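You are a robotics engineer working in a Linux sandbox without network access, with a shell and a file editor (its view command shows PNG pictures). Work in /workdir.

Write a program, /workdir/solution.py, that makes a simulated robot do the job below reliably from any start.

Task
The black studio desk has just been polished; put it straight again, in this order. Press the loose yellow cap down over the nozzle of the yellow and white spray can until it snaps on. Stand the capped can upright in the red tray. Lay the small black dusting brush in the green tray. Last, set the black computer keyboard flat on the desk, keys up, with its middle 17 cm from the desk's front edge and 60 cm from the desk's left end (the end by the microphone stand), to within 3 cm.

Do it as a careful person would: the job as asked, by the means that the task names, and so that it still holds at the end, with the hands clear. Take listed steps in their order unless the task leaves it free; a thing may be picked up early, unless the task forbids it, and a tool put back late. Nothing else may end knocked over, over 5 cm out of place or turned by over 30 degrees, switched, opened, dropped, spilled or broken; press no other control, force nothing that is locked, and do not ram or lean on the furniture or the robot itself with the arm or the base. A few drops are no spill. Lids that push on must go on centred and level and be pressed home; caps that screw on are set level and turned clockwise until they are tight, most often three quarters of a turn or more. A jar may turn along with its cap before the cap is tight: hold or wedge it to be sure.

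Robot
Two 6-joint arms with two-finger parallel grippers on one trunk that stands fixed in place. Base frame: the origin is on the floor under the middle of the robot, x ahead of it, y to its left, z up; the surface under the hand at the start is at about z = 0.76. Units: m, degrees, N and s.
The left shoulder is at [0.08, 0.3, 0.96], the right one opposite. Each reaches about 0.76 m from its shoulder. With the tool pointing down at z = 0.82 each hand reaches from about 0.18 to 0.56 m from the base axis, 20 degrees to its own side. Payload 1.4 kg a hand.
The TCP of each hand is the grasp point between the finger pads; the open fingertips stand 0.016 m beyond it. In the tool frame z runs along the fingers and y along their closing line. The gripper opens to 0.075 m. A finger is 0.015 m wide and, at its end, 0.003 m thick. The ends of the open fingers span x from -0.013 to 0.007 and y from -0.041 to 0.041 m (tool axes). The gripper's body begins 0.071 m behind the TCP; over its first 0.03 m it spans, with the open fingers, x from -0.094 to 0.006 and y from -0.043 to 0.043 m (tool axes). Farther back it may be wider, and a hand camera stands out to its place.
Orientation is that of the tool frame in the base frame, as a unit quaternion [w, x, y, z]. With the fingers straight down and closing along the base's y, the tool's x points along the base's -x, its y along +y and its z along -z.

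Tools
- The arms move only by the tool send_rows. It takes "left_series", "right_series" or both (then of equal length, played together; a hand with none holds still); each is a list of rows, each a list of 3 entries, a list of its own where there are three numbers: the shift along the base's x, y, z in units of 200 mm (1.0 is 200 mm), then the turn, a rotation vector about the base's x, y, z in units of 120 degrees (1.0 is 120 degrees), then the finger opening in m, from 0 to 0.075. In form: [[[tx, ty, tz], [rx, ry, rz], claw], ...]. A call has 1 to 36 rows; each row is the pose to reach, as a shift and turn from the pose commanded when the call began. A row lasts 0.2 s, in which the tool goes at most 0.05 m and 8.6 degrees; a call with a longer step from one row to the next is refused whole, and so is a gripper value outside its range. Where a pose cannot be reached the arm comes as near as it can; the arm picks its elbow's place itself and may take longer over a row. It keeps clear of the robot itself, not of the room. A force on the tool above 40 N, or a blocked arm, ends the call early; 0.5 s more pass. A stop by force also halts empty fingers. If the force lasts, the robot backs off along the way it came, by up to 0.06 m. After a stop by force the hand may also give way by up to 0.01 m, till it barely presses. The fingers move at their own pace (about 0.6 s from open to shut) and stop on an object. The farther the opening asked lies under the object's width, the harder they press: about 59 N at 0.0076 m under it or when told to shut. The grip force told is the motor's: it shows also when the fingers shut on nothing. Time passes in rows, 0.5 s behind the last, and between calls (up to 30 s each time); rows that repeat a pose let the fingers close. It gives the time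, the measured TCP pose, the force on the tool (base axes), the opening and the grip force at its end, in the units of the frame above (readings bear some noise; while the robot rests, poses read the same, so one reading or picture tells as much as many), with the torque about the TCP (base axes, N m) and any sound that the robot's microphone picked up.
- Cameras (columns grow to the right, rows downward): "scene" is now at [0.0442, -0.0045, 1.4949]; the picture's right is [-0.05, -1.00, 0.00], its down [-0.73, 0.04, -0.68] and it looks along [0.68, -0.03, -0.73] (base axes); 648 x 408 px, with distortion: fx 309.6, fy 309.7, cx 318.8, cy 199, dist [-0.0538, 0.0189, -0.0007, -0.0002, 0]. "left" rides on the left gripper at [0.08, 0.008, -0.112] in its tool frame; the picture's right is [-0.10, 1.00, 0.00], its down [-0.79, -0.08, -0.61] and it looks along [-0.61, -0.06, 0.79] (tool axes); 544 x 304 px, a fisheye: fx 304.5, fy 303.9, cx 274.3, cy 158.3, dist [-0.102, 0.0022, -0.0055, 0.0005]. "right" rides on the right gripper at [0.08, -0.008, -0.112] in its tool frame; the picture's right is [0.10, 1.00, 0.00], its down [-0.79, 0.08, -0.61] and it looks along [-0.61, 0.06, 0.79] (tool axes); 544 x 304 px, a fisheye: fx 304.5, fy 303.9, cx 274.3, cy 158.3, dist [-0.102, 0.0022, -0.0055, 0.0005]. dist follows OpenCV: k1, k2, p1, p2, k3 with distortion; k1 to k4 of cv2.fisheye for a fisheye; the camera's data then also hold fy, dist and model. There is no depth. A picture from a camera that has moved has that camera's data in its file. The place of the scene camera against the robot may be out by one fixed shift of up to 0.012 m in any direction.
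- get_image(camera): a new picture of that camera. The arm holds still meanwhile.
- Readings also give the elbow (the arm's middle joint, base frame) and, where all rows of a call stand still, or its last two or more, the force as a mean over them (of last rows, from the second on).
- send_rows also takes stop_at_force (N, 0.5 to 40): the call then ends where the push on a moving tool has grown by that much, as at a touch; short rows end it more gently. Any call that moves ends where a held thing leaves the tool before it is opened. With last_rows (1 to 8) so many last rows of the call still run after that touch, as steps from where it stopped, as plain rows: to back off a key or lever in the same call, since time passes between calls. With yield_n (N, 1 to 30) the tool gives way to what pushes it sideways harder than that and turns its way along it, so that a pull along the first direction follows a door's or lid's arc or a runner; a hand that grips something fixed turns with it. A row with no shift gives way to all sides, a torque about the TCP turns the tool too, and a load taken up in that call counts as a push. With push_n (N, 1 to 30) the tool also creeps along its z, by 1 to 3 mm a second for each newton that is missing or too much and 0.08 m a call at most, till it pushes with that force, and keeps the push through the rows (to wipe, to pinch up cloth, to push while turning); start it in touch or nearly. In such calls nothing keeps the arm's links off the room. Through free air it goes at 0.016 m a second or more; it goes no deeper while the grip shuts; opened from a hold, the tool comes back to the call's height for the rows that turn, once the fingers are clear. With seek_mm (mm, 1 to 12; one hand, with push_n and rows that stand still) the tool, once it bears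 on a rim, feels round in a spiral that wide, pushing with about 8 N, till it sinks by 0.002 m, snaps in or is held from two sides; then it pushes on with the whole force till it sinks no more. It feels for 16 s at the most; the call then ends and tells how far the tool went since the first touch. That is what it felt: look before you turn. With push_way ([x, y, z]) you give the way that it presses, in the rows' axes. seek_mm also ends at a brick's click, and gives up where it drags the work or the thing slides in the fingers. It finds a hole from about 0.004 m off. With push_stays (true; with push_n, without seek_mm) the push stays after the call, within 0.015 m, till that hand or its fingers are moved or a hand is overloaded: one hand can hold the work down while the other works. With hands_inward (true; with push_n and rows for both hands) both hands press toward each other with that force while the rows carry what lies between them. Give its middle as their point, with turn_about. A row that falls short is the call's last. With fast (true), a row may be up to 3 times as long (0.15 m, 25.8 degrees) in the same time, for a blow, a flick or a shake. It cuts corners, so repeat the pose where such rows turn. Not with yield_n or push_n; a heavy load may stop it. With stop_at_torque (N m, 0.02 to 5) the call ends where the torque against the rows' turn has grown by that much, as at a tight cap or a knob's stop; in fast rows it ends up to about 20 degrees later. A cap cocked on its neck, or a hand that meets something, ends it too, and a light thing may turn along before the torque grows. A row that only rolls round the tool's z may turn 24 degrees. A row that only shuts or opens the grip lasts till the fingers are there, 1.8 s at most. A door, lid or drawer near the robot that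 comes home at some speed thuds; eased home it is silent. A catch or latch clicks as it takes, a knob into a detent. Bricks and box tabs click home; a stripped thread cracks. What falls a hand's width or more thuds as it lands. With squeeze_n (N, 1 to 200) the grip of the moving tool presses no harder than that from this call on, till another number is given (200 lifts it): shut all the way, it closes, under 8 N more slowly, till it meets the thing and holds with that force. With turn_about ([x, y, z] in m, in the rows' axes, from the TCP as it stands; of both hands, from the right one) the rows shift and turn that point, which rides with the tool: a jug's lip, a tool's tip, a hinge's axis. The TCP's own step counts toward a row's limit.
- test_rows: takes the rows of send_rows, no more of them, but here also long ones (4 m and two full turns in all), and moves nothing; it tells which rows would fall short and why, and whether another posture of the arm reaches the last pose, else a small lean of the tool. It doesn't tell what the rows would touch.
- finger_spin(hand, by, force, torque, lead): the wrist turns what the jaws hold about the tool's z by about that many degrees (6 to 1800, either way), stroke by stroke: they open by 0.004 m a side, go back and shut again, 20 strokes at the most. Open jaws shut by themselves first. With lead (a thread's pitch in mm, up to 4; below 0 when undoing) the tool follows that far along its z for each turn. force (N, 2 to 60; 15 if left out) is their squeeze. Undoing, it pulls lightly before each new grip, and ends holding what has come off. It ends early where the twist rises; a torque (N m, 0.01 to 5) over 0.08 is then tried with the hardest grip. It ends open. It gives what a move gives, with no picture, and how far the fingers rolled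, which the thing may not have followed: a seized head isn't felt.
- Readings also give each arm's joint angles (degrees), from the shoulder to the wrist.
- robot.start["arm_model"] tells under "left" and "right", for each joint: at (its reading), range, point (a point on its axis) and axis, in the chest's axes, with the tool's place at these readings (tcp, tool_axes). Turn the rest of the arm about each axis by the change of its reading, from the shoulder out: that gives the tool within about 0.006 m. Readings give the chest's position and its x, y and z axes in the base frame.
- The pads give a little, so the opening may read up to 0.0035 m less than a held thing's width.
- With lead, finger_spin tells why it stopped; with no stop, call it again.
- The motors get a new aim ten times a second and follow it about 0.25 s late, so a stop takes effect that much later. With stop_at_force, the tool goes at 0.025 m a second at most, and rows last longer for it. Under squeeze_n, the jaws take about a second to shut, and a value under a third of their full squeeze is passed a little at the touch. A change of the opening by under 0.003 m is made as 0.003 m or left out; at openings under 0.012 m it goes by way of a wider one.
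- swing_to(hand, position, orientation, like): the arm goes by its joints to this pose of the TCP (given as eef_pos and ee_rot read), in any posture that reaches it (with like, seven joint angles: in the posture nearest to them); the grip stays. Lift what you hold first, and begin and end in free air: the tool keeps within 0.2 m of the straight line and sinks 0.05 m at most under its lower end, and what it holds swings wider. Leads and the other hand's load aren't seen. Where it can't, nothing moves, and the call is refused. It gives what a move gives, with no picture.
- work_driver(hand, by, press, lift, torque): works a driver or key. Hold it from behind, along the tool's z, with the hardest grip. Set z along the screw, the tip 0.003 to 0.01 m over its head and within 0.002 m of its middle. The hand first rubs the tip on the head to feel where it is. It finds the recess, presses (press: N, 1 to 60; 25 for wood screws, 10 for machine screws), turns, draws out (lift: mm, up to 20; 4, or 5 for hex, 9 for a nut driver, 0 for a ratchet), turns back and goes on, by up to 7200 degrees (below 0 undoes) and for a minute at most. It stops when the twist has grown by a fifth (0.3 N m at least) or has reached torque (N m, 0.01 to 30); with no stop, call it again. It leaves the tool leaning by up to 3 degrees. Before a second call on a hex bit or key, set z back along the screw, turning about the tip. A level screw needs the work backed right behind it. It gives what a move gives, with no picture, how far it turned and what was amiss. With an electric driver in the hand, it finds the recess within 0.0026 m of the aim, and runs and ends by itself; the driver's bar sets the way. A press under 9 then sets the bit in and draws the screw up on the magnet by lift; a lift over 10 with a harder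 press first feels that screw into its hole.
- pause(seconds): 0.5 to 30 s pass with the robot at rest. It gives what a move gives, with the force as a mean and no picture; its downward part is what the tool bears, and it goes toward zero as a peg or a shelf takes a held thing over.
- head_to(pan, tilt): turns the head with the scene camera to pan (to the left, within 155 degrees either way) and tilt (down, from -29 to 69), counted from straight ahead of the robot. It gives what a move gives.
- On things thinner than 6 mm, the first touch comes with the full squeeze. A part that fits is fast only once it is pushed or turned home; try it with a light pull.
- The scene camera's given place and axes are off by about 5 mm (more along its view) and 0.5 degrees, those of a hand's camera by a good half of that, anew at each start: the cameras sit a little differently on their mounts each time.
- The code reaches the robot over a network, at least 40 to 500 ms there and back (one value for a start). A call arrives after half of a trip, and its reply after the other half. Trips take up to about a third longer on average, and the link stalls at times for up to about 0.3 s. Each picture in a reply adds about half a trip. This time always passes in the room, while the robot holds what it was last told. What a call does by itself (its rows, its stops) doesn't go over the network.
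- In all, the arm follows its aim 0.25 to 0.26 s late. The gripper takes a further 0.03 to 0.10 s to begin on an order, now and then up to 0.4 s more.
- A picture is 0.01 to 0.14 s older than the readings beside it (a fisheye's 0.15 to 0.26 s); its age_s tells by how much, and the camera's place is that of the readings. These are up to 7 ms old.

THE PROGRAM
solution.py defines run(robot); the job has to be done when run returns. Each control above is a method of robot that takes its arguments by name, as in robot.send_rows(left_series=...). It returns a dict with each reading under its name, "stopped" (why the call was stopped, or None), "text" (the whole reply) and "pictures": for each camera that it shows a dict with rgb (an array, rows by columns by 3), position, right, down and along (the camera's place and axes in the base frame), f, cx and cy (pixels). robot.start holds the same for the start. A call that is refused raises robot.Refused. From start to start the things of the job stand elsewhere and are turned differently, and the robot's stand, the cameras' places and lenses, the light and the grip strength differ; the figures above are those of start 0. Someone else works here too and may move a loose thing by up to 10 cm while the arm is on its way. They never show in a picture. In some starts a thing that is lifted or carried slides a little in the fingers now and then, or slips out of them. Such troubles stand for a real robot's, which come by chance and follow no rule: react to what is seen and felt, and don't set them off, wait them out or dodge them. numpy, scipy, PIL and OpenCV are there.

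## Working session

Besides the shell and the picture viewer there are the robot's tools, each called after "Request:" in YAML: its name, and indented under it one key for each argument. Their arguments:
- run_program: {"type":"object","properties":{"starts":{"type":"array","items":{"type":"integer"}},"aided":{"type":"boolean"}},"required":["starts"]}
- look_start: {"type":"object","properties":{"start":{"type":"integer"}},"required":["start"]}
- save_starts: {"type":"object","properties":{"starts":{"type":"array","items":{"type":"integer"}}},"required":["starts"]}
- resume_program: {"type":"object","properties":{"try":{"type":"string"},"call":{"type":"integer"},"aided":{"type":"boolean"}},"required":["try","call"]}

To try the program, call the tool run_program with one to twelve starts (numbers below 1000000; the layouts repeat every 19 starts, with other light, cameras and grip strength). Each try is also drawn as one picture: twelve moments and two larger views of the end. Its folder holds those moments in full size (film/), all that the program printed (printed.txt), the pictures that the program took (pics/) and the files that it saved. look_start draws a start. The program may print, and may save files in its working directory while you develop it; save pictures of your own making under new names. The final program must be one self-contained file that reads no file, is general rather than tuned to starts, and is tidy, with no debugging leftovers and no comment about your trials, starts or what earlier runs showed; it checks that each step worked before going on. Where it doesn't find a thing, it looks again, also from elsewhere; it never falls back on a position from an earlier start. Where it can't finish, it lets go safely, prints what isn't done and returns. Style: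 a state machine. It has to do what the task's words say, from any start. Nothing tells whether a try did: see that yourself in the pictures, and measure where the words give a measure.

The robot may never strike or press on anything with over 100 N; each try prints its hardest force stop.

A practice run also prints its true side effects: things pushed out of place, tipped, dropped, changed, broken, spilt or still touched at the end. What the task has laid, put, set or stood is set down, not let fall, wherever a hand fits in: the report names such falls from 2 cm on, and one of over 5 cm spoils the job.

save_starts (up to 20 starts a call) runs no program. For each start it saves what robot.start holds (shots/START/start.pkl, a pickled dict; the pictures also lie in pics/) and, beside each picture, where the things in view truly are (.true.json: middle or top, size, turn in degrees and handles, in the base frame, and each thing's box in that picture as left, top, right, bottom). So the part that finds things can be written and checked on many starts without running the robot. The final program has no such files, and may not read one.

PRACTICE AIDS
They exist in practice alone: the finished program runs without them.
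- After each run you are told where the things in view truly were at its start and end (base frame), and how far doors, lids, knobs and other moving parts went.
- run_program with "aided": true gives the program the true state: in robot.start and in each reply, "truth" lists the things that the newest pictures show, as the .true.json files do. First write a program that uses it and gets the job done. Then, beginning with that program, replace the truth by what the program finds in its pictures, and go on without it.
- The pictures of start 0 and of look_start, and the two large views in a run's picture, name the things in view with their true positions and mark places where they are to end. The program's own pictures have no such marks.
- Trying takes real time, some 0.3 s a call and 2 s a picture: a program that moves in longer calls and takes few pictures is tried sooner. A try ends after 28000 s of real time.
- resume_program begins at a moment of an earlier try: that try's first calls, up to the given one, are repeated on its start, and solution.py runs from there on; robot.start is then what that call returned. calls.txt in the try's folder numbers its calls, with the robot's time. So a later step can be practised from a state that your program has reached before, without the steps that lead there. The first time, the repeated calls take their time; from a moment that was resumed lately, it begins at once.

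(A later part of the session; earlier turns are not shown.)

```bash
cd /workdir/dev; sed -n 1,345p p8_job.py
```

```text
# ---------------------------------------------------------------- the job

KEYBOARD_GOAL = np.array([0.17, -0.60, 0.0])  # in the desk's frame
KEYBOARD_WITHIN = (0.018, 0.025)  # at first, and when more pushes do not better it
TOWARD_TRAYS, TOWARD_CORNER = (-10, 55), (38, 52)  # the head's pan and tilt
SQUEEZE, PRESSING_SQUEEZE = 25, 45  # N
MOST_PRESS, MOST_PUSH = 38, 20  # N
PRESS_RADIUS = 0.45  # farther from its base than this, the arm gives way before it presses hard enough
BRUSH_OPENING = 0.048
TIP_HEIGHT = 0.005  # of the fingertips above the desk when they push
CAN_WEIGHT = 2.0  # N, roughly
SHAPES = {"can": Can(), "capped can": CappedCan(), "cap": Cap(), "brush": Brush(), "keyboard": Keyboard(),
          "red tray": Tray(0.092, 0.072, "red"), "green tray": Tray(0.112, 0.072, "green"), "desk": Desk()}

Stroke = collections.namedtuple("Stroke", "start way length slope")


class Hold:
    """What the right hand holds: its pose in the tool's frame, its width, and where it stood before."""

    def __init__(self, name, pose, width, taken_from):
        self.name, self.pose, self.width, self.taken_from = name, pose, width, taken_from
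        self.setbacks = 0


class Job:
    """A state machine: each state is a method that does one step, checks it and names the next.
    A step that fails leads by way of `back_off` to `survey`, which sees what is left to do."""

    def __init__(self, robot):
        self.link = Link(robot)
        self.right, self.left = Arm(self.link, "right"), Arm(self.link, "left")
        self.head = Head(self.link, (self.right, self.left))
        self.room = Room()
        self.hold = None
        self.chosen, self.failed = [], []
        self.press_radius, self.failed_pushes = PRESS_RADIUS, 0
        self.visits = collections.Counter()
        self.undone = ["cap not pressed on", "can not in the red tray", "brush not in the green tray",
                       "keyboard not in its place"]

    def run(self):
        state = "clear_view"
        while state != "end":
            self.visits[state] += 1
            if self.visits[state] > {"survey": 40, "back_off": 20, "shift_keyboard": 12}.get(state, 8):
                state = "give_up"
            self.chosen = []
            try:
                state = getattr(self, state)()
            except Trouble as trouble:
                print(f"{state}: {trouble}")
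                self.failed += self.chosen
                state = "end" if state == "give_up" else "back_off"
        print("Not done: " + "; ".join(self.undone) if self.undone else "The desk is put straight.")

    # ------------------------------------------------------------ looking

    @property
    def held(self):
        return self.hold.name if self.hold else None

    def look(self):
        """Updates the room, the right hand's error and the pose of what it holds from new pictures."""
        arm, room = self.right, self.room
        scene, hand = views = self.head.view(TOWARD_TRAYS), arm.view()
        if self.held == "cap":
            room["cap"].shape = Cap(arm.width - 0.0003)
        if self.hold:
            room[self.held].pose = hand.pose @ self.hold.pose
        if not arm.usual_error:
            room.line_up(hand)
        room.refine(views, room.small, self.held, loose=0.0015 if arm.usual_error else 0.02)
        if arm.usual_error or sum(room[name].in_sight(hand) * room[name].support(hand) for name in room.small) > 0.4:
            arm.learn(hand)
            self.head.learn(scene)
        if self.hold and room.shows(self.held, views):
            self.hold.pose = hand.pose.inv() @ room[self.held].pose
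        return views

    def see(self, *names):
        """Makes sure that these things, and what is held, are in place, and that no other has gone."""
        if self.hold and not self.holds():
            raise Trouble(f"the {self.held} has slipped out")
        views = self.look()
        if self.hold and self.room[self.held].shape.is_round:
            names += (self.held,)
        for name in self.room.small:
            if self.room.lacks(name, views) or (name in names and not self.room.shows(name, views)):
                raise Trouble(f"the {name} is not where it should be")

    def find_desk(self):
        """Finds the desk's corner and the keyboard, and measures them in one picture."""
        room = self.room
        for direction in (TOWARD_CORNER, (48, 48), (28, 55)):
            view = self.head.view(direction)
            if not room.find("desk", SHAPES["desk"], [view], on_desk(0.32, 0.85), (0.17, 0.22), 4.0):
                continue
            middle = room["desk"].pose @ Pose([0.17, -0.55, 0])
            found = room.find("keyboard", SHAPES["keyboard"], [view], middle, (0.18, 0.3), 50.0)
            room.refine([view], ["desk", "keyboard"][:1 + found], loose=0.02)
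            if found:
                return

    def tie_corner_view(self):
        """Fits the view of the desk's corner to the small things, whose places the hand has seen."""
        view = self.head.view(TOWARD_CORNER)
        self.room.line_up(view)
        self.room.refine([view], self.room.small, loose=0.0005)
        self.head.learn(view)

    def find_things(self, views):
        """Searches for the small things that are not yet known; returns whether all are."""
        room = self.room
        area = room["desk"].pose @ Pose([0.18, -1.03, 0]), (0.165, 0.32)
        if "can" not in room:
            room.find("can", SHAPES["capped can"], views, *area)
            if "can" not in room or self.cap_likeness(views) < 0.8:
                room.find("can", SHAPES["can"], views, *area)
        wanted = ["cap", "red tray", "green tray", "brush"][self.cap_is_on():]
        for name in wanted:
            if name == "brush" and name not in room and "green tray" in room:
                room.find(name, SHAPES[name], views, room["green tray"].pose.shifted(Tray.floor * UP), 0.024, 32.0)
            if name not in room:
                room.find(name, SHAPES[name], views, *area)
        if self.held != "can" and self.spare_in("red tray", "can") > -0.008:
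            room["can"].pose.p[2] = DESK_Z + Tray.floor
        return all(name in room for name in ["can"] + wanted)

    def cap_likeness(self, views):
        top = self.room["can"].pose.p + Can.seat * UP
        return max(search(view, SHAPES["cap"], view.free, top, 0.009, []).merit for view in views)

    def cap_is_on(self):
        return "can" in self.room and isinstance(self.room["can"].shape, CappedCan)

    def spare_in(self, tray, name):
        """How far a thing keeps inside a tray's walls; negative if it is not inside."""
        if tray not in self.room or name not in self.room:
            return -1.0
        tray, thing = self.room[tray], self.room[name]
        solid = thing.shape.solid
        return tray.shape.spare(tray.pose.local(thing.pose.apply(solid[solid[:, 2] < 0.01])))

    def keyboard_off(self):
        """The way from the keyboard's middle to its place."""
        return (self.room["desk"].pose.apply(KEYBOARD_GOAL) - self.room["keyboard"].pose.p) * [1, 1, 0]

    # ------------------------------------------------------------ planning and moving

    def clearance(self, arm, pose, ignore=(), opening=None, over_desk=True):
        """How far the hand, and what it holds, keep from other things at this pose."""
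        points = hand_skin(max(arm.claw, round(arm.width, 2)) if opening is None else opening)
        if self.hold and arm is self.right:
            points, ignore = np.vstack([points, self.hold.pose.apply(self.room[self.held].shape.skin)]), (self.held, *ignore)
        points = pose.apply(points)
        return min(self.room.clearance(points, ignore), points[:, 2].min() - DESK_Z + 0.01 if over_desk else 1.0)

    def route(self, arm, goal, high=False, margin=0.02):
        """A way from the hand's aim to the goal that keeps clear of everything, or None."""
        start, level_only = arm.aim, self.held and arm is self.right
        ends = [(pose.p, self.clearance(arm, pose)) for pose in (start, goal)]
        higher = max(start.p[2], goal.p[2])
        ways = [] if high else [(0, 0)] + [(higher + rise, drawn_in) for rise in (0, 0.03, 0.07) for drawn_in in (0, 0.09)]
        for z, drawn_in in ways + [(1.01, 0), (1.03, 0.1), (1.05, 0.3)]:
            a, b = (arm.raised(pose, z, drawn_in) if z else pose for pose in (start, goal))
            across = line(a, b, 0.03) if level_only else arm.sweep(a, b)
            if across is None:
                continue
            path = [pose for leg, far in ((line(start, a, 0.03), a is not start), (across, True), (line(b, goal, 0.03), b is not goal))
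                    if far for pose in leg]
            if all(self.clearance(arm, pose) > min(margin, *(c + 0.2 * np.linalg.norm(pose.p - p) for p, c in ends)) - 0.002
                   and arm.slack(pose) > 0 for pose in path):
                return path
        return None

    def go_to_best(self, arm, options, what, high=False):
        """Options are (cost, poses). Travels to the first pose of the cheapest one that can be
        reached and followed, and returns that option. What has gone wrong before comes last."""
        def rank(option):
            return sum(np.linalg.norm(option[1][0].minus(pose) * [1, 1, 1, 0.1, 0.1, 0.1]) < 0.015
                       for pose in self.failed), option[0]

        for option in sorted(options, key=rank)[:20]:
            path = self.route(arm, option[1][0], high)
            if path and arm.can_follow(path + option[1][1:]):
                self.chosen = [option[1][0]]
                arm.follow(path)
                return option
        raise Trouble(f"no clear way to {what}")

    def step_clear(self, arm):
        """A short step to where the hand has most room."""
        steps = [0.04 * unit(level(way) + rise * UP) for way in range(0, 360, 45) for rise in (0.2, 1.0)]
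        steps = [step for step in steps if arm.slack(arm.aim.shifted(step)) > 0]
        if steps:
            arm.move(arm.aim.shifted(max(steps, key=lambda step: sum(
                self.clearance(arm, arm.aim.shifted(share * step)) / share for share in (0.25, 0.5, 1.0)))), 0.012)

    def park(self, arm):
        """Takes a hand over everything to its own side, out of the scene camera's way."""
        if arm is self.left:
            goals = [arm.polar(90, 0.26, 1.0)]
        elif self.hold:
            z = DESK_Z + 0.27 - self.room[self.held].shape.height
            goals = [self.carrying(arm.polar(bearing, radius, z).p, bearing)
                     for radius in (0.3, 0.36, 0.42) for bearing in (-30, -45, -60)]
        else:
            goals = [arm.polar(-30, 0.3, 1.0)]
        for _ in range(4):
            if min(np.linalg.norm(goal.p - arm.pose.p) for goal in goals) < 0.03:
                return
            try:
                self.go_to_best(arm, [(0, [goal]) for goal in goals if arm.slack(goal) > 2], "the side", high=True)
            except Trouble:
                self.step_clear(arm)
        raise Trouble("no clear way to the side")

    def carrying(self, p, yaw):
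        """The tool's pose that puts the held thing, level, at this place."""
        return Pose(p, about_z(yaw)) @ self.hold.pose.inv()

    def close_on(self, name, width):
        """Shuts the right hand on a thing, which then lies midway between the fingers."""
        arm = self.right
        arm.grip(0.0, 7, squeeze_n=SQUEEZE)
        if abs(arm.width - width) > 0.007:
            raise Trouble(f"the fingers did not shut on the {name}")
        thing, tool = self.room[name], arm.pose
        place = Pose(thing.pose.p, about_z(heading(np.cross(tool.R[:, 1], UP))))
        self.hold = Hold(name, tool.inv() @ place, arm.width, place)
        self.hold.pose.p[1] -= self.hold.pose.apply((thing.shape.height - 0.015) * UP)[1]

    def holds(self):
        return self.hold is not None and abs(self.right.width - self.hold.width) < 0.008

    def set_down(self, place):
        """Lowers the held thing till the place bears it; returns how far above the place it stays."""
        arm, goal = self.right, self.carrying(place.p, place.yaw)
        arm.move(goal.shifted(0.002 * UP), 0.006, free=False)
        arm.move(goal.shifted(-0.002 * UP), 0.004, force=-3 * UP, free=False)
        return arm.pose.p[2] - goal.p[2]

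    def release(self, opening=OPEN):
        """Opens the right hand and draws it off along its fingers."""
        arm = self.right
        if self.hold:
            rest = arm.pose @ self.hold.pose
            self.room[self.held].pose, self.hold = Pose(rest.p, about_z(rest.yaw)), None
        arm.move(arm.pose, force=(0, 0, 0), free=False)
        arm.grip(opening, 4)
        away = arm.aim @ Pose([0, 0, -0.06])
        arm.move(away if arm.slack(away) > 0 else arm.raised(arm.aim, arm.aim.p[2] + 0.05), 0.015)

    # ------------------------------------------------------------ states

    def clear_view(self):
        for arm in (self.right, self.left):
            arm.move(arm.polar(0, 0.3, 0.96))
        return "survey"

    def survey(self):
        """With the arms aside, finds everything afresh and picks the first step that is left."""
        room, arm = self.room, self.right
        self.park(self.right)
        self.park(self.left)
        room.things = {self.held: Thing(room[self.held].shape, arm.pose @ self.hold.pose)} if self.hold else {}
        self.find_desk()
        view = self.head.view(TOWARD_TRAYS)
        complete = self.find_things([view])
        room.refine([view], [name for name in room.small if name != self.held], loose=0.02)
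        if self.hold:
            return {"cap": "bring_cap", "can": "stand_can" if self.cap_is_on() else "put_down", "brush": "lay_brush"}[self.held]
        if arm.usual_error and TOWARD_CORNER not in self.head.errors:
            self.tie_corner_view()
            self.find_desk()
        for bearing in (28, 5, 48):
            if complete and arm.usual_error:
                break
            arm.grip(OPEN, 1)
            self.go_to_best(arm, [(0, [arm.polar(bearing, 0.28, 1.02, 12)])], "a look at the desk")
            complete = self.find_things(self.look())
        self.link.heard_snap = self.link.heard_snap and (self.cap_is_on() or "can" not in room)
        within = KEYBOARD_WITHIN[self.visits["shift_keyboard"] > 4]
        steps = [("take_cap", "cap not pressed on", self.link.heard_snap),
                 ("take_can", "can not in the red tray", self.spare_in("red tray", "can") > -0.008),
                 ("take_brush", "brush not in the green tray", self.spare_in("green tray", "brush") > -0.004),
                 ("shift_keyboard", "keyboard not in its place",
                  "keyboard" in room and np.linalg.norm(self.keyboard_off()) < within)]
        self.undone = [text for _, text, done in steps if not done]
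        return next((state for state, _, done in steps if not done), "finish")

    def round_grasps(self, name, height, pitches, later=()):
        """Ways to take a round thing at this height, at pitches that also reach the later places."""
        arm, point, options = self.right, self.room[name].pose.p + height * UP, []
        for pitch in pitches:
            slack = min([arm.slack(Pose(p + 0.02 * level(arm.bearing(p)), tool_axes(arm.bearing(p), pitch)))
                         for p in later], default=20)
            for off in range(-70, 71, 10) if slack > 4 else ():
                grasp = Pose(point, tool_axes(arm.bearing(point) + off, pitch))
                poses = [grasp @ Pose([0, 0, -back]) for back in (0.065, 0.03, 0.0)] + [grasp.shifted(0.045 * UP)]
                room = min(self.clearance(arm, pose, (name,), OPEN) for pose in poses)
                if room > 0.004 and min(arm.slack(pose) for pose in poses[::2]) > 4:
                    options.append((pitch + 0.15 * abs(off) + 2 * max(8 - slack, 0) + 1500 * max(0.025 - room, 0), poses))
        return options

    def grasps_by_cap(self, name):
        later = [self.room["red tray"].pose.p + 0.245 * UP, self.room["can"].pose.p + 0.245 * UP]
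        return self.round_grasps(name, self.room[name].shape.height - 0.022, range(20, 51, 5), later)

    def approach(self, name, poses):
        """From the first of the poses, brings the open hand to the third, following the thing as
        the hand's camera shows it. Returns False if it is not about where it was planned for."""
        arm, planned = self.right, self.room[name].pose
        for pose in poses[1:3]:
            self.see(name)
            now = self.room[name].pose
            turned = 0.0 if self.room[name].shape.is_round else wrap(now.yaw - planned.yaw, 180)
            if np.linalg.norm(now.p - planned.p) > 0.015 or abs(turned) > 10:
                return False
            goal = Pose(now.p, about_z(turned)) @ pose.shifted(-planned.p)
            aside = goal @ Pose([0, 0, goal.local(arm.aim.p)[2]])
            if np.linalg.norm(aside.p - arm.pose.p) > 0.004:
                arm.move(aside)
            arm.settle(goal, 0.0025, 0.012)
        self.see(name)
        return np.linalg.norm(self.room[name].pose.p - now.p) < 0.006

    def take(self, name, grasps, opening, width):
        """Grips a thing by the best of the grasps. Returns False if it has been moved meanwhile."""
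        arm = self.right
        arm.grip(opening, 2)
        _, poses = self.go_to_best(arm, grasps, f"the {name}")
        if not self.approach(name, poses):
            arm.move(poses[0])
            return False
        self.close_on(name, width)
        return True

    def lift(self, height):
        self.right.move(self.right.aim.shifted(height * UP), 0.012)
        self.see()
```

```bash
cd /workdir/dev; sed -n 345,700p p8_job.py
```

```text
    def hindrance(self, spot, margin=0.0):
        """By how far a can on this spot is too far out for pressing, or in the way to the cap."""
        arm, cap = self.right, self.room["cap"].pose.p
        toward = level(arm.bearing(cap))
        aside = np.linalg.norm(spot - cap - np.clip((spot - cap) @ toward, -0.2, 0) * toward)
        radius = np.hypot(*(spot - arm.base)[:2])
        return max(radius + margin - self.press_radius, 0) + max(0.11 + margin / 2 - aside, 0)

    def fetch_can(self):
        """Takes the bare can by its body, to stand it where the cap can be pressed on."""
        if not self.take("can", self.round_grasps("can", 0.142, (40, 45, 50, 55, 60)), OPEN, 2 * Can.radius):
            return "survey"
        self.lift(0.025)
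        return "put_down"

    def take_cap(self):
        room, on_can = self.room, self.cap_is_on()
        if on_can:
            place = room["can"].pose
            room.things.update(can=Thing(SHAPES["can"], place), cap=Thing(SHAPES["cap"], place.shifted(Can.seat * UP)))
        elif self.hindrance(room["can"].pose.p) > 0 and self.visits["fetch_can"] < 4:
            return "fetch_can"
        if not self.take("cap", self.grasps_by_cap("cap"), OPEN, 2 * Cap.radius):
            return "survey"
        if on_can:
            return "seat_cap"
        self.lift(0.04)
        return "bring_cap"

    def over_can(self, height, yaw):
        return self.carrying(self.room["can"].pose.p + height * UP, yaw)

    def bring_cap(self):
        """Brings the cap over the can and down over its nozzle."""
        arm, room, hover = self.right, self.room, Can.height + 0.014
        planned, options = room["can"].pose.p, []
        if np.hypot(*(planned - arm.base)[:2]) > self.press_radius + 0.03 and self.visits["fetch_can"] < 4:
            return "put_down"
        for off in range(-30, 31, 10):
            yaw = arm.bearing(planned) + off
            poses = [self.over_can(height, yaw) for height in (hover, Can.seat)]
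            poses.insert(0, poses[0].shifted(-0.06 * level(yaw)))
            if min(arm.slack(pose) for pose in poses) > 0 and min(self.clearance(arm, pose, ("can",)) for pose in poses) > 0.008:
                options.append((abs(off), poses, yaw))
        *_, yaw = self.go_to_best(arm, options, "the can")
        self.see("can")
        arm.settle(self.over_can(hover, yaw), 0.003)
        self.see("can")
        arm.settle(self.over_can(Can.seat + 0.016, yaw), 0.002, 0.008)
        return "seat_cap"

    def seat_cap(self):
        """Sets the cap, centred and level, on the can's shoulder."""
        arm, room = self.right, self.room
        yaw = (arm.pose @ self.hold.pose).yaw
        for _ in range(4):
            self.see("can")
            miss = room["cap"].pose.p - room["can"].pose.p - Can.seat * UP
            if self.link.heard_snap or (np.hypot(*miss[:2]) < 0.003 and miss[2] < 0.005 and room["cap"].pose.tilt < 4):
                return "press_cap"
            if np.hypot(*miss[:2]) > 0.012:
                raise Trouble("the can is not under the cap")
            if miss[2] < 0.01:
                arm.move(arm.pose.shifted(0.012 * UP), 0.006, force=(0, 0, 0))
                self.see("can")
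            arm.settle(self.over_can(Can.seat + 0.01, yaw), 0.0012)
            arm.move(self.over_can(Can.seat, yaw), 0.005, force=-2 * UP, free=False)
        raise Trouble("the cap does not sit squarely on the can")

    def press_cap(self):
        """Presses straight down, harder step by step, till the cap is heard to snap."""
        arm, room = self.right, self.room
        arm.grip(0.0, 3, squeeze_n=PRESSING_SQUEEZE)
        rest, drift = Pose(arm.pose.p, arm.aim.R), arm.drift
        with contextlib.suppress(Trouble):
            for force in range(4, MOST_PRESS + 1, 2):
                arm.move(rest, force=-force * UP, free=False)
                if self.link.heard_snap or np.hypot(*arm.missed[:2]) > 0.009 or arm.missed[2] > 0.014:
                    break
                arm.bear_on(-UP)
            pressed, leaning = arm.force, arm.drift - drift
            for share in (0.6, 0.3, 0.0):
                arm.drift = drift + share * leaning
                arm.move(rest.shifted(-0.002 * UP), force=share * pressed, free=False)
        arm.drift = drift
        if not self.link.heard_snap:
            self.press_radius = max(self.press_radius - 0.04, 0.37)
            arm.grip(0.0, 3, squeeze_n=SQUEEZE)
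            arm.move(arm.pose.shifted(0.02 * UP), 0.006)
            self.see("can")
            arm.move(self.over_can(Can.height + 0.014, (arm.pose @ self.hold.pose).yaw), 0.01)
            return "bring_cap"
        self.see("can")
        place = Pose(room["can"].pose.p, about_z(room.things.pop("cap").pose.yaw))
        room.things["can"] = Thing(SHAPES["capped can"], place)
        self.hold = Hold("can", arm.pose.inv() @ place, arm.width, place)
        return "lift_can"

    def take_can(self):
        return "lift_can" if self.take("can", self.grasps_by_cap("can"), OPEN, 2 * Cap.radius) else "survey"

    def lift_can(self):
        """Lifts the can by its cap, which proves the cap fast."""
        arm, place = self.right, self.hold.taken_from
        arm.settle(self.carrying(place.p + 0.014 * UP, place.yaw), 0.004, 0.004, force=CAN_WEIGHT * UP)
        self.see()
        if self.room["can"].pose.p[2] < DESK_Z + 0.005:
            self.link.heard_snap = False
            self.set_down(place.shifted(self.room["can"].pose.p - place.p))
            self.release()
            return "survey"
        arm.move(self.carrying(place.p + 0.045 * UP, place.yaw), 0.012)
        return "stand_can"

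    def stand_can(self):
        bearing = self.right.bearing(self.room["red tray"].pose.p)
        return self.put_in("red tray", [bearing + off for off in (15, 25, 5, 35, -5, -15)], OPEN)

    def put_in(self, tray, yaws, opening):
        """Carries the held thing over a tray, centres it there by sight, and sets it down."""
        arm, room, name = self.right, self.room, self.held
        planned, options = room[tray].pose, []
        for cost, yaw in enumerate(yaws):
            poses = [self.carrying(planned.p + height * UP, yaw) for height in (0.045, Tray.floor)]
            if min(arm.slack(pose) for pose in poses) > 0 and min(self.clearance(arm, pose, (tray,)) for pose in poses) > 0.004:
                options.append((cost, poses, yaw - planned.yaw))
        *_, turned = self.go_to_best(arm, options, f"the {tray}")

        def place(height, along):
            yaw = planned.yaw + wrap(room[tray].pose.yaw - planned.yaw, 180) + turned
            return Pose(room[tray].pose.p + height * UP + along * level(yaw), about_z(yaw))

        for along in (0.0, -0.005, 0.005):
            for _ in range(4):
                self.see(tray)
                goal = place(Tray.height + 0.007, along)
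                if np.linalg.norm((room[name].pose.p - goal.p) * [1, 1, 0.3]) < 0.0025 and room[name].pose.tilt < 3:
                    break
                arm.settle(self.carrying(goal.p, goal.yaw), 0.002)
            goal = place(0.018, along)
            arm.settle(self.carrying(goal.p, goal.yaw), 0.002, 0.006)
            if self.set_down(place(Tray.floor, along)) < 0.005:
                self.release(opening)
                return "survey"
            arm.move(arm.pose.shifted(0.022 * UP), 0.008, force=(0, 0, 0))
        raise Trouble(f"the {name} does not go down into the {tray}")

    def brush_grasps(self):
        arm, brush, tray = self.right, self.room["brush"].pose, self.room["green tray"].pose
        options = []
        for pitch in (0, 10, 20, 30, 40):
            if arm.slack(Pose(tray.p + 0.08 * UP, tool_axes(wrap(tray.yaw, 180), pitch))) < 3:
                continue
            for yaw, roll, along in itertools.product((brush.yaw, brush.yaw + 180), (0, -12, 12), (0, -0.015)):
                grasp = Pose(brush.p + (Brush.height - 0.007) * UP + along * level(yaw),
                             turn(np.radians(roll) * level(yaw)) @ tool_axes(yaw, pitch))
                poses = [grasp @ Pose(back) for back in ([0.025, 0, -0.055], [0, 0, -0.03], [0, 0, 0])] + [grasp.shifted(0.05 * UP)]
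                room = min(self.clearance(arm, pose, ("brush",), BRUSH_OPENING) for pose in poses)
                if room > 0.004 and min(arm.slack(pose) for pose in poses[::2]) > 4:
                    options.append((0.4 * abs(pitch - 28) + abs(roll) - 400 * along + 1500 * max(0.022 - room, 0)
                                    + 0.05 * abs(wrap(yaw - arm.bearing(brush.p))), poses))
        return options

    def take_brush(self):
        if not self.take("brush", self.brush_grasps(), BRUSH_OPENING, Brush.width):
            return "survey"
        self.lift(0.045)
        return "lay_brush"

    def lay_brush(self):
        return self.put_in("green tray", [wrap(self.room["green tray"].pose.yaw, 180)], BRUSH_OPENING)

    def strokes(self, side, length):
        """Ways for the shut left fingertips to push the keyboard along `side` of its own frame."""
        arm, keyboard = self.left, self.room["keyboard"]
        way, across = keyboard.pose.R @ side, keyboard.pose.R @ np.cross(UP, side)
        half, breadth = abs(keyboard.shape.high @ side), abs(keyboard.shape.high @ np.cross(UP, side))
        askew = np.radians(wrap(keyboard.pose.yaw - self.room["desk"].pose.yaw, 180))
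        points, options, aims = hand_skin(0.0), [], []
        for facing, back, lean in itertools.product(range(0, 360, 30), (25, 15, 6, -4, -14), range(-40, 41, 10)):
            axes = turn(np.radians(lean) * way) @ turn(-np.radians(back) * across) @ tool_axes(heading(way) + facing)
            ahead, height = points @ axes.T @ way, points @ axes[2]
            tip = height.min()
            height = height - tip
            front = ahead[height < 0.004].max()
            overhang = np.degrees(np.arctan2(ahead - front, height)[(height > 0.004) & (height < 0.04)].max())
            if overhang < 22 and (points @ axes[2])[points[:, 2] < -0.06].min() - tip > 0.035:
                aims.append((max(overhang + 5, 0) + 0.1 * abs(lean) + 0.1 * abs(back), axes, front, tip, overhang))
        for offset in np.array([0, -0.15, 0.15, -0.35, 0.35, -0.65, 0.65]) * breadth:
            rate = -offset / (0.04 + half ** 2 + offset ** 2)
            run = length if abs(askew + rate * length) < 0.2 or not offset else max(np.sign(rate) * 0.2 - askew, 0, key=abs) / rate
            for cost, axes, front, tip, overhang in sorted(aims, key=lambda aim: aim[0]) if run > 0.3 * length else ():
                start = Pose(keyboard.pose.p - (half + front + 0.022) * way + offset * across + (TIP_HEIGHT - tip) * UP, axes)
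                poses = [start.shifted(0.06 * UP), start, start.shifted((run + 0.045) * way)]
                if all(arm.slack(pose) > 4 for pose in poses) and min(self.clearance(arm, p, ("keyboard",), 0.0) for p in poses) > 0.008:
                    options.append((cost + 2 * abs(np.degrees(askew + rate * run)) + 20 * (1 - run / length), poses,
                                    Stroke(start, way, run, 0.25 if overhang > 3 else 0.08)))
                    if sum(abs((option[2].start.p - start.p) @ across) < 0.004 for option in options) >= 3:
                        break
        return options

    def next_strokes(self):
        """Strokes along the keyboard's length while that is needed and possible, else across it."""
        off = self.keyboard_off() @ self.room["keyboard"].pose.R
        for axis in (1, 0):
            options = self.strokes(np.sign(off[axis]) * np.eye(3)[axis], abs(off[axis])) if abs(off[axis]) > 0.011 else []
            if options:
                return options
        return []

    def reach_keyboard(self):
        """Brings the left fingertips over the start of a stroke; returns the stroke, or None if
        the keyboard is no longer where it was."""
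        arm, room = self.left, self.room
        planned = room["keyboard"].pose
        *_, stroke = self.go_to_best(arm, self.next_strokes(), "the keyboard")
        arm.settle(stroke.start.shifted(0.045 * UP), 0.004)
        view = self.head.view(TOWARD_CORNER)
        room.find("keyboard", SHAPES["keyboard"], [view], planned, 0.12, 40.0)
        room.refine([view], ["keyboard"], loose=0.02)
        moved = room["keyboard"].pose.apply(planned.local(stroke.start.p)) - stroke.start.p
        return stroke if np.linalg.norm(moved) < 0.01 else None

    def feel_desk(self, touching):
        """Lowers the left fingertips lightly onto the desk; returns how far above this pose they meet it."""
        arm = self.left
        arm.settle(touching.shifted(0.012 * UP), 0.003, 0.012)
        for depth in (-0.003, 0.001, 0.005, 0.009):
            arm.move(touching.shifted(-depth * UP), 0.004, force=-3 * UP, free=False)
            if arm.read("ft_force")[2] > 10:
                break
        above, arm.aim = arm.pose.p[2] - touching.p[2], arm.pose
        arm.move(touching.shifted(0.012 * UP), force=(0, 0, 0))
        return above if abs(above) < 0.008 else 0.0

    def shift_keyboard(self):
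        """One straight push, along the keyboard's length or across it. Where it begins in front
        of the desk, so that its height cannot be felt, a failed push is followed by one at another."""
        arm = self.left
        arm.grip(0.0, 3, squeeze_n=20)
        stroke = self.reach_keyboard()
        if stroke is None:
            return "survey"
        if self.room["desk"].pose.local(stroke.start.apply([0, 0, 0.016]))[0] > 0.012:
            start = stroke.start.shifted(self.feel_desk(stroke.start.shifted(-TIP_HEIGHT * UP)) * UP)
        else:
            start = stroke.start.shifted((0.0, -0.003, 0.003)[self.failed_pushes % 3] * UP)
        try:
            arm.settle(start, 0.0015, 0.012)
            self.push(stroke._replace(start=start))
        except Trouble:
            self.failed_pushes += 1
            raise
        return "survey"

    def push(self, stroke):
        arm, (start, way, length, slope) = self.left, stroke
        pushing, drift = unit(way - slope * UP), arm.drift
        force, touched, gone, gained = 0.0, None, 0.0, 0.0
        try:
            for _ in range(60):
                left = 1.0 if touched is None else length - (gone - touched)
                if left < 0.005:
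                    return
                rides_up = arm.missed[2] < -0.007 or arm.read("ft_force")[2] > 15
                if force > MOST_PUSH or rides_up or (touched is None and gone > 0.045):
                    raise Trouble("the fingertips do not push the keyboard as they should")
                sliding = touched is not None and gained > 0.004
                ahead = min(0.012 if sliding else 0.007, 0.003 + 0.6 * left)
                arm.move(start.shifted((gone + ahead) * way), 0.007, force=force * pushing, free=False)
                gained = (arm.pose.p - start.p) @ way - gone
                gone += gained
                force = max(force + 0.7 * arm.bear_on(pushing), force + 1.0 if gained < 0.001 else 0.0)
                if touched is None and force > 2.2:
                    touched = min(gone, 0.027)
        finally:
            arm.drift, arm.force, arm.aim = drift, np.zeros(3), start.shifted(gone * way)
            back = arm.aim.shifted(-0.018 * way + 0.004 * UP)
            arm.follow(line(arm.aim, back, 0.012) + line(back, back.shifted(0.05 * UP)))

    def back_off(self):
        """Brings the right hand clear of what it was at, with what it still holds."""
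        arm = self.right
        if self.held == "cap" and self.link.heard_snap:
            self.release()
        if self.holds():
            self.hold.setbacks += 1
            arm.move(arm.raised(arm.pose, min(arm.pose.p[2] + 0.04, 1.02)), 0.012, force=np.maximum(arm.force, 0))
            return "survey" if self.hold.setbacks < 3 else "put_down" if self.hold.setbacks < 6 else "give_up"
        if self.hold or arm.claw < 0.04:
            self.room.things.pop(self.held, None)
            self.hold = None
            self.release()
        return "survey"

    def free_spots(self):
        """Places on the desk for the held thing, as options. A bare can goes where it is best capped."""
        arm, room, options = self.right, self.room, []
        here = (arm.pose @ self.hold.pose).p
        for spot in room["desk"].pose.apply(lattice(np.arange(0.06, 0.25, 0.02), np.arange(-1.16, -0.8, 0.02), 0)):
            poses = [self.carrying(spot + height * UP, arm.bearing(spot)) for height in (0.025, 0.0)]
            clear = self.clearance(arm, poses[1], opening=OPEN, over_desk=False)
            if clear > 0.012:
                cost = np.hypot(*(spot - here)[:2]) + 5 * max(0.035 - clear, 0)
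                if self.held == "can" and "cap" in room:
                    cost += 10 * self.hindrance(spot, 0.03) + 1.5 * max(0.34 - np.hypot(*(spot - arm.base)[:2]), 0)
                options.append((cost, poses, Pose(spot, about_z(arm.bearing(spot)))))
        return options

    def put_down(self):
        """Sets the held thing down on a free spot of the desk."""
        arm = self.right
        *_, place = self.go_to_best(arm, self.free_spots(), "a free spot")
        if self.hold.setbacks < 3:
            self.see()
        arm.settle(self.carrying(place.p + 0.014 * UP, place.yaw), 0.004, 0.008)
        if self.set_down(place) > 0.008:
            raise Trouble(f"the {self.held} does not come down on the desk")
        self.release()
        return "survey"

    def finish(self):
        self.park(self.right)
        return "end"

    def give_up(self):
        """Lets go of what is held, on a free spot or else right below, and clears the hands away."""
        if self.holds():
            with contextlib.suppress(Trouble):
                self.put_down()
        if self.holds():
            below = self.right.pose @ self.hold.pose
            self.set_down(on_desk(*below.p[:2], below.yaw))
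            self.release()
        self.park(self.right)
        self.park(self.left)
        return "end"


def run(robot):
    Job(robot).run()
```

```bash
cd /workdir/dev; cat p2_vision.py
```

```text
# ---------------------------------------------------------------- pictures

class Movable:
    """Something whose pose a fit may change: near `prior`, within `spread` (m and radians)."""

    def __init__(self, pose, spread):
        self.pose = self.prior = pose
        self.spread = np.array(spread, float)


def spread(xy, z, tilt, yaw):
    return np.r_[xy, xy, z, np.radians([tilt, tilt, yaw])]


FIXED = np.zeros(6)


def lens_pose(picture):
    axes = np.array([picture["right"], picture["down"], picture["along"]], float).T
    return Pose(picture["position"], Rotation.from_matrix(axes).as_matrix())


class View(Movable):
    """A picture. Its pose is that of the camera's carrier, on which the lens sits at `mount`;
    `told` is where the robot reads that carrier, and `free` is where the picture is of use."""

    def __init__(self, picture, mount=Pose()):
        self.mount = mount
        self.told = lens_pose(picture) @ mount.inv()
        super().__init__(self.told, FIXED)
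        self.K = np.array([[picture["f"], 0, picture["cx"]],
                           [0, picture.get("fy", picture["f"]), picture["cy"]], [0, 0, 1.0]])
        self.dist = np.array(picture["dist"], float)
        self.fisheye = picture["model"] == "fisheye"
        self.rgb = np.asarray(picture["rgb"])[..., :3].astype(np.float32)
        self.free = np.zeros(self.rgb.shape[:2], np.float32)
        self.free[2:-2, 2:-2] = 1
        if self.fisheye:
            v, u = np.indices(self.free.shape)
            self.free[np.hypot(u - picture["cx"], v - picture["cy"]) > 0.88 * picture["f"]] = 0
        self.layers = {}

    @property
    def lens(self):
        return self.pose @ self.mount

    def project(self, points):
        c, d = self.lens.local(points), self.dist
        if self.fisheye:
            r = np.hypot(c[..., 0], c[..., 1]) + 1e-12
            t = np.minimum(np.arctan2(r, c[..., 2]), 1.35)
            t2 = t * t
            k = t * (1 + t2 * (d[0] + t2 * (d[1] + t2 * (d[2] + t2 * d[3])))) / r
            x, y = c[..., 0] * k, c[..., 1] * k
        else:
            depth = np.maximum(c[..., 2], np.hypot(c[..., 0], c[..., 1]) / 1.9 + 1e-9)
            a, b = c[..., 0] / depth, c[..., 1] / depth
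            r2 = a * a + b * b
            k = 1 + r2 * (d[0] + r2 * (d[1] + r2 * d[4]))
            x = a * k + 2 * d[2] * a * b + d[3] * (r2 + 2 * a * a)
            y = b * k + d[2] * (r2 + 2 * b * b) + 2 * d[3] * a * b
        return np.stack([self.K[0, 0] * x + self.K[0, 2], self.K[1, 1] * y + self.K[1, 2]], -1)

    def rays(self, pixels):
        pixels = np.asarray(pixels, float).reshape(-1, 1, 2)
        undistort = cv2.fisheye.undistortPoints if self.fisheye else cv2.undistortPoints
        flat = undistort(pixels, self.K, self.dist).reshape(-1, 2)
        return unit(np.c_[flat, np.ones(len(flat))]) @ self.lens.R.T

    def at_height(self, pixels, z):
        rays, eye = self.rays(pixels), self.lens.p
        return eye + rays * ((z - eye[2]) / np.minimum(rays[:, 2], -1e-3))[:, None]

    def layer(self, name):
        """A one-channel picture in which things of one colour are bright."""
        if name not in self.layers:
            self.layers[name] = np.ascontiguousarray(LAYERS[name](*np.moveaxis(self.rgb, -1, 0)), np.float32)
        return self.layers[name]

    def paint_hull(self, mask, points, value, margin):
        """Fills the outline of a convex solid, widened by margin pixels."""
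        ring = hull_points(points, self.lens.p)
        if ring is None:
            return
        ring = np.concatenate(np.linspace(ring, np.roll(ring, -1, 0), 6, axis=1))
        outline = [np.round(self.project(ring)).astype(np.int32)]
        cv2.fillPoly(mask, outline, value)
        if margin:
            cv2.polylines(mask, outline, True, value, 2 * margin)


def ratio(a, b):
    return 255 * a / (b + 25)


def shade(r, g, b):
    """Brightness on a scale on which equal contrasts are equal steps."""
    return 60 * np.log(0.3 * r + 0.59 * g + 0.11 * b + 8)


def colourful(r, g, b):
    most = np.maximum(np.maximum(r, g), b)
    return ratio(most - np.minimum(np.minimum(r, g), b), most)


def busy(r, g, b):
    picture = shade(r, g, b)
    return cv2.GaussianBlur(np.abs(picture - cv2.GaussianBlur(picture, (0, 0), 1.5)), (0, 0), 2)


def rough(r, g, b):
    picture = cv2.GaussianBlur(shade(r, g, b), (0, 0), 0.8)
    return np.hypot(*np.gradient(picture))


def yellow(r, g, b):
    return np.maximum(np.minimum(r, 1.25 * g) * 0.3 + np.minimum(g, r) * 0.7 - b, 0)


LAYERS = {
    "shade": shade,
    "any": lambda r, g, b: cv2.GaussianBlur(35 * np.log(np.dstack([r, g, b]) + 8), (0, 0), 1.0),
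    "colourful": colourful,
    "busy": busy,
    "rough": rough,
    "plain": lambda r, g, b: shade(r, g, b) - 1.5 * np.maximum(colourful(r, g, b) - 60, 0),
    "white": lambda r, g, b: np.minimum(np.minimum(r, g), b),
    "pale": lambda r, g, b: np.minimum(r, g),
    "yellow": yellow,
    "tufts": lambda r, g, b: cv2.morphologyEx(yellow(r, g, b), cv2.MORPH_CLOSE, np.ones((1, 9))),
    "yellowish": lambda r, g, b: ratio(np.maximum(np.minimum(r, g) - b, 0), np.maximum(r, g)),
    "red": lambda r, g, b: ratio(np.maximum(r - np.maximum(g, b), 0), r + 25),
    "green": lambda r, g, b: ratio(np.maximum(g - 0.75 * r - 0.25 * b, 0), g + 25),
}


def sample(image, pixels):
    """Bilinear values of an image at an array of pixel positions; 0 outside it."""
    flat = np.ascontiguousarray(pixels, np.float32).reshape(-1, 2)
    count = len(flat)
    flat = np.concatenate([flat, np.zeros((-count % 1024, 2), np.float32)]).reshape(-1, 1024, 2)
    values = cv2.remap(image, flat, None, cv2.INTER_LINEAR) if count else np.zeros((0, 1024) + image.shape[2:])
    return values.reshape((-1,) + image.shape[2:])[:count].reshape(pixels.shape[:-1] + image.shape[2:])


def hull_points(points, eye):
    """The points of a convex solid that form its outline as seen from eye, in order."""
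    ahead = unit(points.mean(0) - eye)
    c = (points - eye) @ turn_onto(UP, ahead)
    if c[:, 2].min() < 1e-3:
        return None
    return points[cv2.convexHull((1000 * c[:, :2] / c[:, 2:]).astype(np.float32), returnPoints=False)[:, 0]]


# ---------------------------------------------------------------- edges and fitting

class Edge:
    """Points along an edge of a thing. In the named layer it is brighter, by `contrast` or more,
    on the side away from `outward`. It is not sought farther off than `reach`."""

    def __init__(self, points, tangents, outward, layer, contrast, weight=1.0, reach=0.06):
        self.points = points
        self.tangents = np.broadcast_to(tangents, points.shape)
        self.outward = np.broadcast_to(outward, points.shape)
        self.layer, self.contrast, self.weight, self.reach = layer, contrast, weight, reach

    def only(self, keep):
        return Edge(self.points[keep], self.tangents[keep], self.outward[keep],
                    self.layer, self.contrast, self.weight, self.reach)

    def in_picture(self, view, pose):
        """The points in the base frame, their pixels and the outward normals there."""
        world = pose.apply(self.points)
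        pixels = view.project(world)
        along = unit(view.project(world + 1e-4 * self.tangents @ pose.R.T) - pixels)
        normal = along[:, ::-1] * [1, -1]
        out = view.project(world + 1e-4 * self.outward @ pose.R.T) - pixels
        return world, pixels, normal * np.where((normal * out).sum(1) < 0, -1, 1)[:, None]


def line_edge(a, b, outward, *style, step=0.004, **more):
    a, b = np.array(a, float), np.array(b, float)
    count = max(2, int(np.linalg.norm(b - a) / step))
    return Edge(a + ((np.arange(count) + 0.5) / count)[:, None] * (b - a), unit(b - a), outward, *style, **more)


def arc_edge(radius, z, eye, outward, *style, half=62, **more):
    """The part of a ring round the z axis that faces the eye."""
    angle = np.radians(heading(eye) + np.linspace(-half, half, 17))
    c, s = np.cos(angle), np.sin(angle)
    return Edge(np.c_[radius * c, radius * s, np.full_like(c, z)], np.c_[-s, c, 0 * c], outward, *style, **more)


def outline_edge(solid, eye, *style, count=80, **more):
    ring = hull_points(solid, eye)
    if ring is None:
        return Edge(np.zeros((0, 3)), UP, UP, *style, **more)
    ring = np.vstack([ring, ring[:1]])
    length = np.r_[0, np.cumsum(np.linalg.norm(np.diff(unit(ring - eye), axis=0), axis=1))]
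    at = (np.arange(count) + 0.5) / count * length[-1]
    i = np.searchsorted(length, at) - 1
    part = (at - length[i]) / (length[i + 1] - length[i])
    points = ring[i] + part[:, None] * (ring[i + 1] - ring[i])
    return Edge(points, unit(ring[i + 1] - ring[i]), unit(points - solid.mean(0)), *style, **more)


class Thing(Movable):
    """A shape at a pose. After a fit, `seen` holds for each view the shares of its edges that
    were in sight and that lay on edges of the picture."""

    def __init__(self, shape, pose, spread=FIXED):
        super().__init__(pose, spread)
        self.shape = shape
        self.seen = {}

    def support(self, view):
        return self.seen.get(view, (0.0, 0.0))[1]

    def in_sight(self, view):
        return self.seen.get(view, (0.0, 0.0))[0]


def sight_mask(view, thing, things):
    """Where in the picture neither the robot, nor a nearer thing, nor one of its colour hides this thing."""
    mask, eye = view.free.copy(), view.lens.p
    for other in things:
        if other is not thing and thing.pose.p[2] < other.pose.p[2] + 0.1:
            above = other.pose.p[2] > thing.pose.p[2] + 0.01 or other.shape.height > 3 * thing.shape.height
            margin = other.shape.reach + thing.shape.reach if above else 0.0
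            alike = thing.shape.is_round and other.shape.is_round and abs(thing.pose.p[2] - other.pose.p[2]) < 0.1
            for part in other.shape.parts:
                part = other.pose.apply(part)
                nearer = np.hypot(*(part.mean(0) - eye)[:2]) < np.hypot(*(thing.pose.p - eye)[:2]) + min(margin, 0.1)
                if nearer or alike:
                    view.paint_hull(mask, part, 0, 2)
    return mask


def match_edge(view, pose, edge, mask, reach):
    """Seeks each point's edge within reach pixels along its normal."""
    world, pixels, normal = edge.in_picture(view, pose)
    steps = np.arange(-reach - 1.5, reach + 1.75, 0.5)
    line = pixels[:, None] + steps[None, :, None] * normal[:, None]
    values, clear = sample(view.layer(edge.layer), line), sample(mask, line) > 0.99
    fall = values[:, :-4] - values[:, 4:]
    if fall.ndim > 2:
        fall = np.linalg.norm(fall, axis=2)
    clear = clear[:, :-4] & clear[:, 4:]
    peak = (fall[:, 1:-1] >= fall[:, :-2]) & (fall[:, 1:-1] > fall[:, 2:]) & clear[:, 1:-1]
    places = steps[3:-3]
    merit = peak * np.sqrt(np.maximum(fall[:, 1:-1], 0)) * np.exp(-0.5 * (places / (1.2 * reach)) ** 2)
    best, rows = merit.argmax(1), np.arange(len(world))
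    before, top, after = fall[rows, best], fall[rows, best + 1], fall[rows, best + 2]
    offset = places[best] + 0.25 * (before - after) / np.minimum(before - 2 * top + after, -1e-6)
    visible = clear[:, clear.shape[1] // 2]
    found = visible & (merit[rows, best] > 0) & (top > edge.contrast)
    strength = np.clip(top / (2.5 * edge.contrast), 0, 1) * found
    return world, pixels, normal, np.where(found, offset, 0.0), strength, visible


def edge_equations(view, thing, things, reach):
    """How a thing's edges miss the picture's, and how that changes as the thing or the view moves.
    Edges are sought within reach m."""
    mask, found, total, in_sight, on_edge = sight_mask(view, thing, things), [], 1e-9, 0, 0
    scale = view.K[0, 0] / np.linalg.norm(thing.pose.apply(thing.shape.high * UP) - view.lens.p)
    for edge in thing.shape.edges(thing.pose.local(view.lens.p)):
        if not len(edge.points):
            continue
        span = int(np.clip(round(min(reach, edge.reach) * scale), 2, 45))
        world, pixels, normal, offset, strength, visible = match_edge(view, thing.pose, edge, mask, span)
        total, in_sight = total + len(world), in_sight + visible.sum()
        on_edge += ((strength > 0) & (np.abs(offset) < max(1.25, 0.001 * scale))).sum()
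        slope = ((view.project(world[:, None] + 1e-4 * np.eye(3)) - pixels[:, None]) * normal[:, None]).sum(2) / 1e-4
        found.append(np.c_[slope, np.cross(world - thing.pose.p, slope), -slope, np.cross(slope, world - view.pose.p),
                           offset, strength * edge.weight, np.full(len(world), span)])
    thing.seen[view] = (in_sight / total, on_edge / max(in_sight, 1))
    return np.concatenate(found or [np.zeros((0, 15))])


def fit(views, things, scenery=(), reaches=(0.016, 0.011, 0.007, 0.004, 0.002, 0.001, 0.001)):
    """Moves the free poses of views and things until the things' edges lie on the pictures'.
    The scenery only hides them."""
    movers = list(views) + list(things)
    slot = {m: slice(6 * i, 6 * i + 6) for i, m in enumerate(movers)}
    spreads = np.concatenate([m.spread for m in movers])
    free = spreads > 0
    for reach in reaches:
        table = [np.zeros((0, len(spreads) + 3))]
        for view, thing in itertools.product(views, things):
            equations = edge_equations(view, thing, [*things, *scenery], reach)
            rows = np.zeros((len(equations), len(spreads) + 3))
            rows[:, slot[thing]], rows[:, slot[view]], rows[:, -3:] = np.split(equations, [6, 12], axis=1)
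            table.append(rows)
        table = np.concatenate(table)
        rows, (offsets, weights, pixels) = table[:, :-3][:, free], table[:, -3:].T
        away = np.concatenate([m.pose.minus(m.prior) for m in movers])[free]
        stiffness, step = 1 / spreads[free] ** 2, np.zeros(free.sum())
        for width in (1.0, 0.5, 0.3, 0.25, 0.25):
            w = weights / (0.7 + 0.25 * pixels) ** 2 / (1 + ((offsets - rows @ step) / (width * pixels)) ** 2) ** 1.5
            step = np.linalg.solve(rows.T @ (rows * w[:, None]) + np.diag(stiffness),
                                   rows.T @ (w * offsets) - stiffness * away)
        delta = np.zeros(len(spreads))
        delta[free] = step
        for m in movers:
            m.pose = m.pose.nudged(delta[slot[m]])
```

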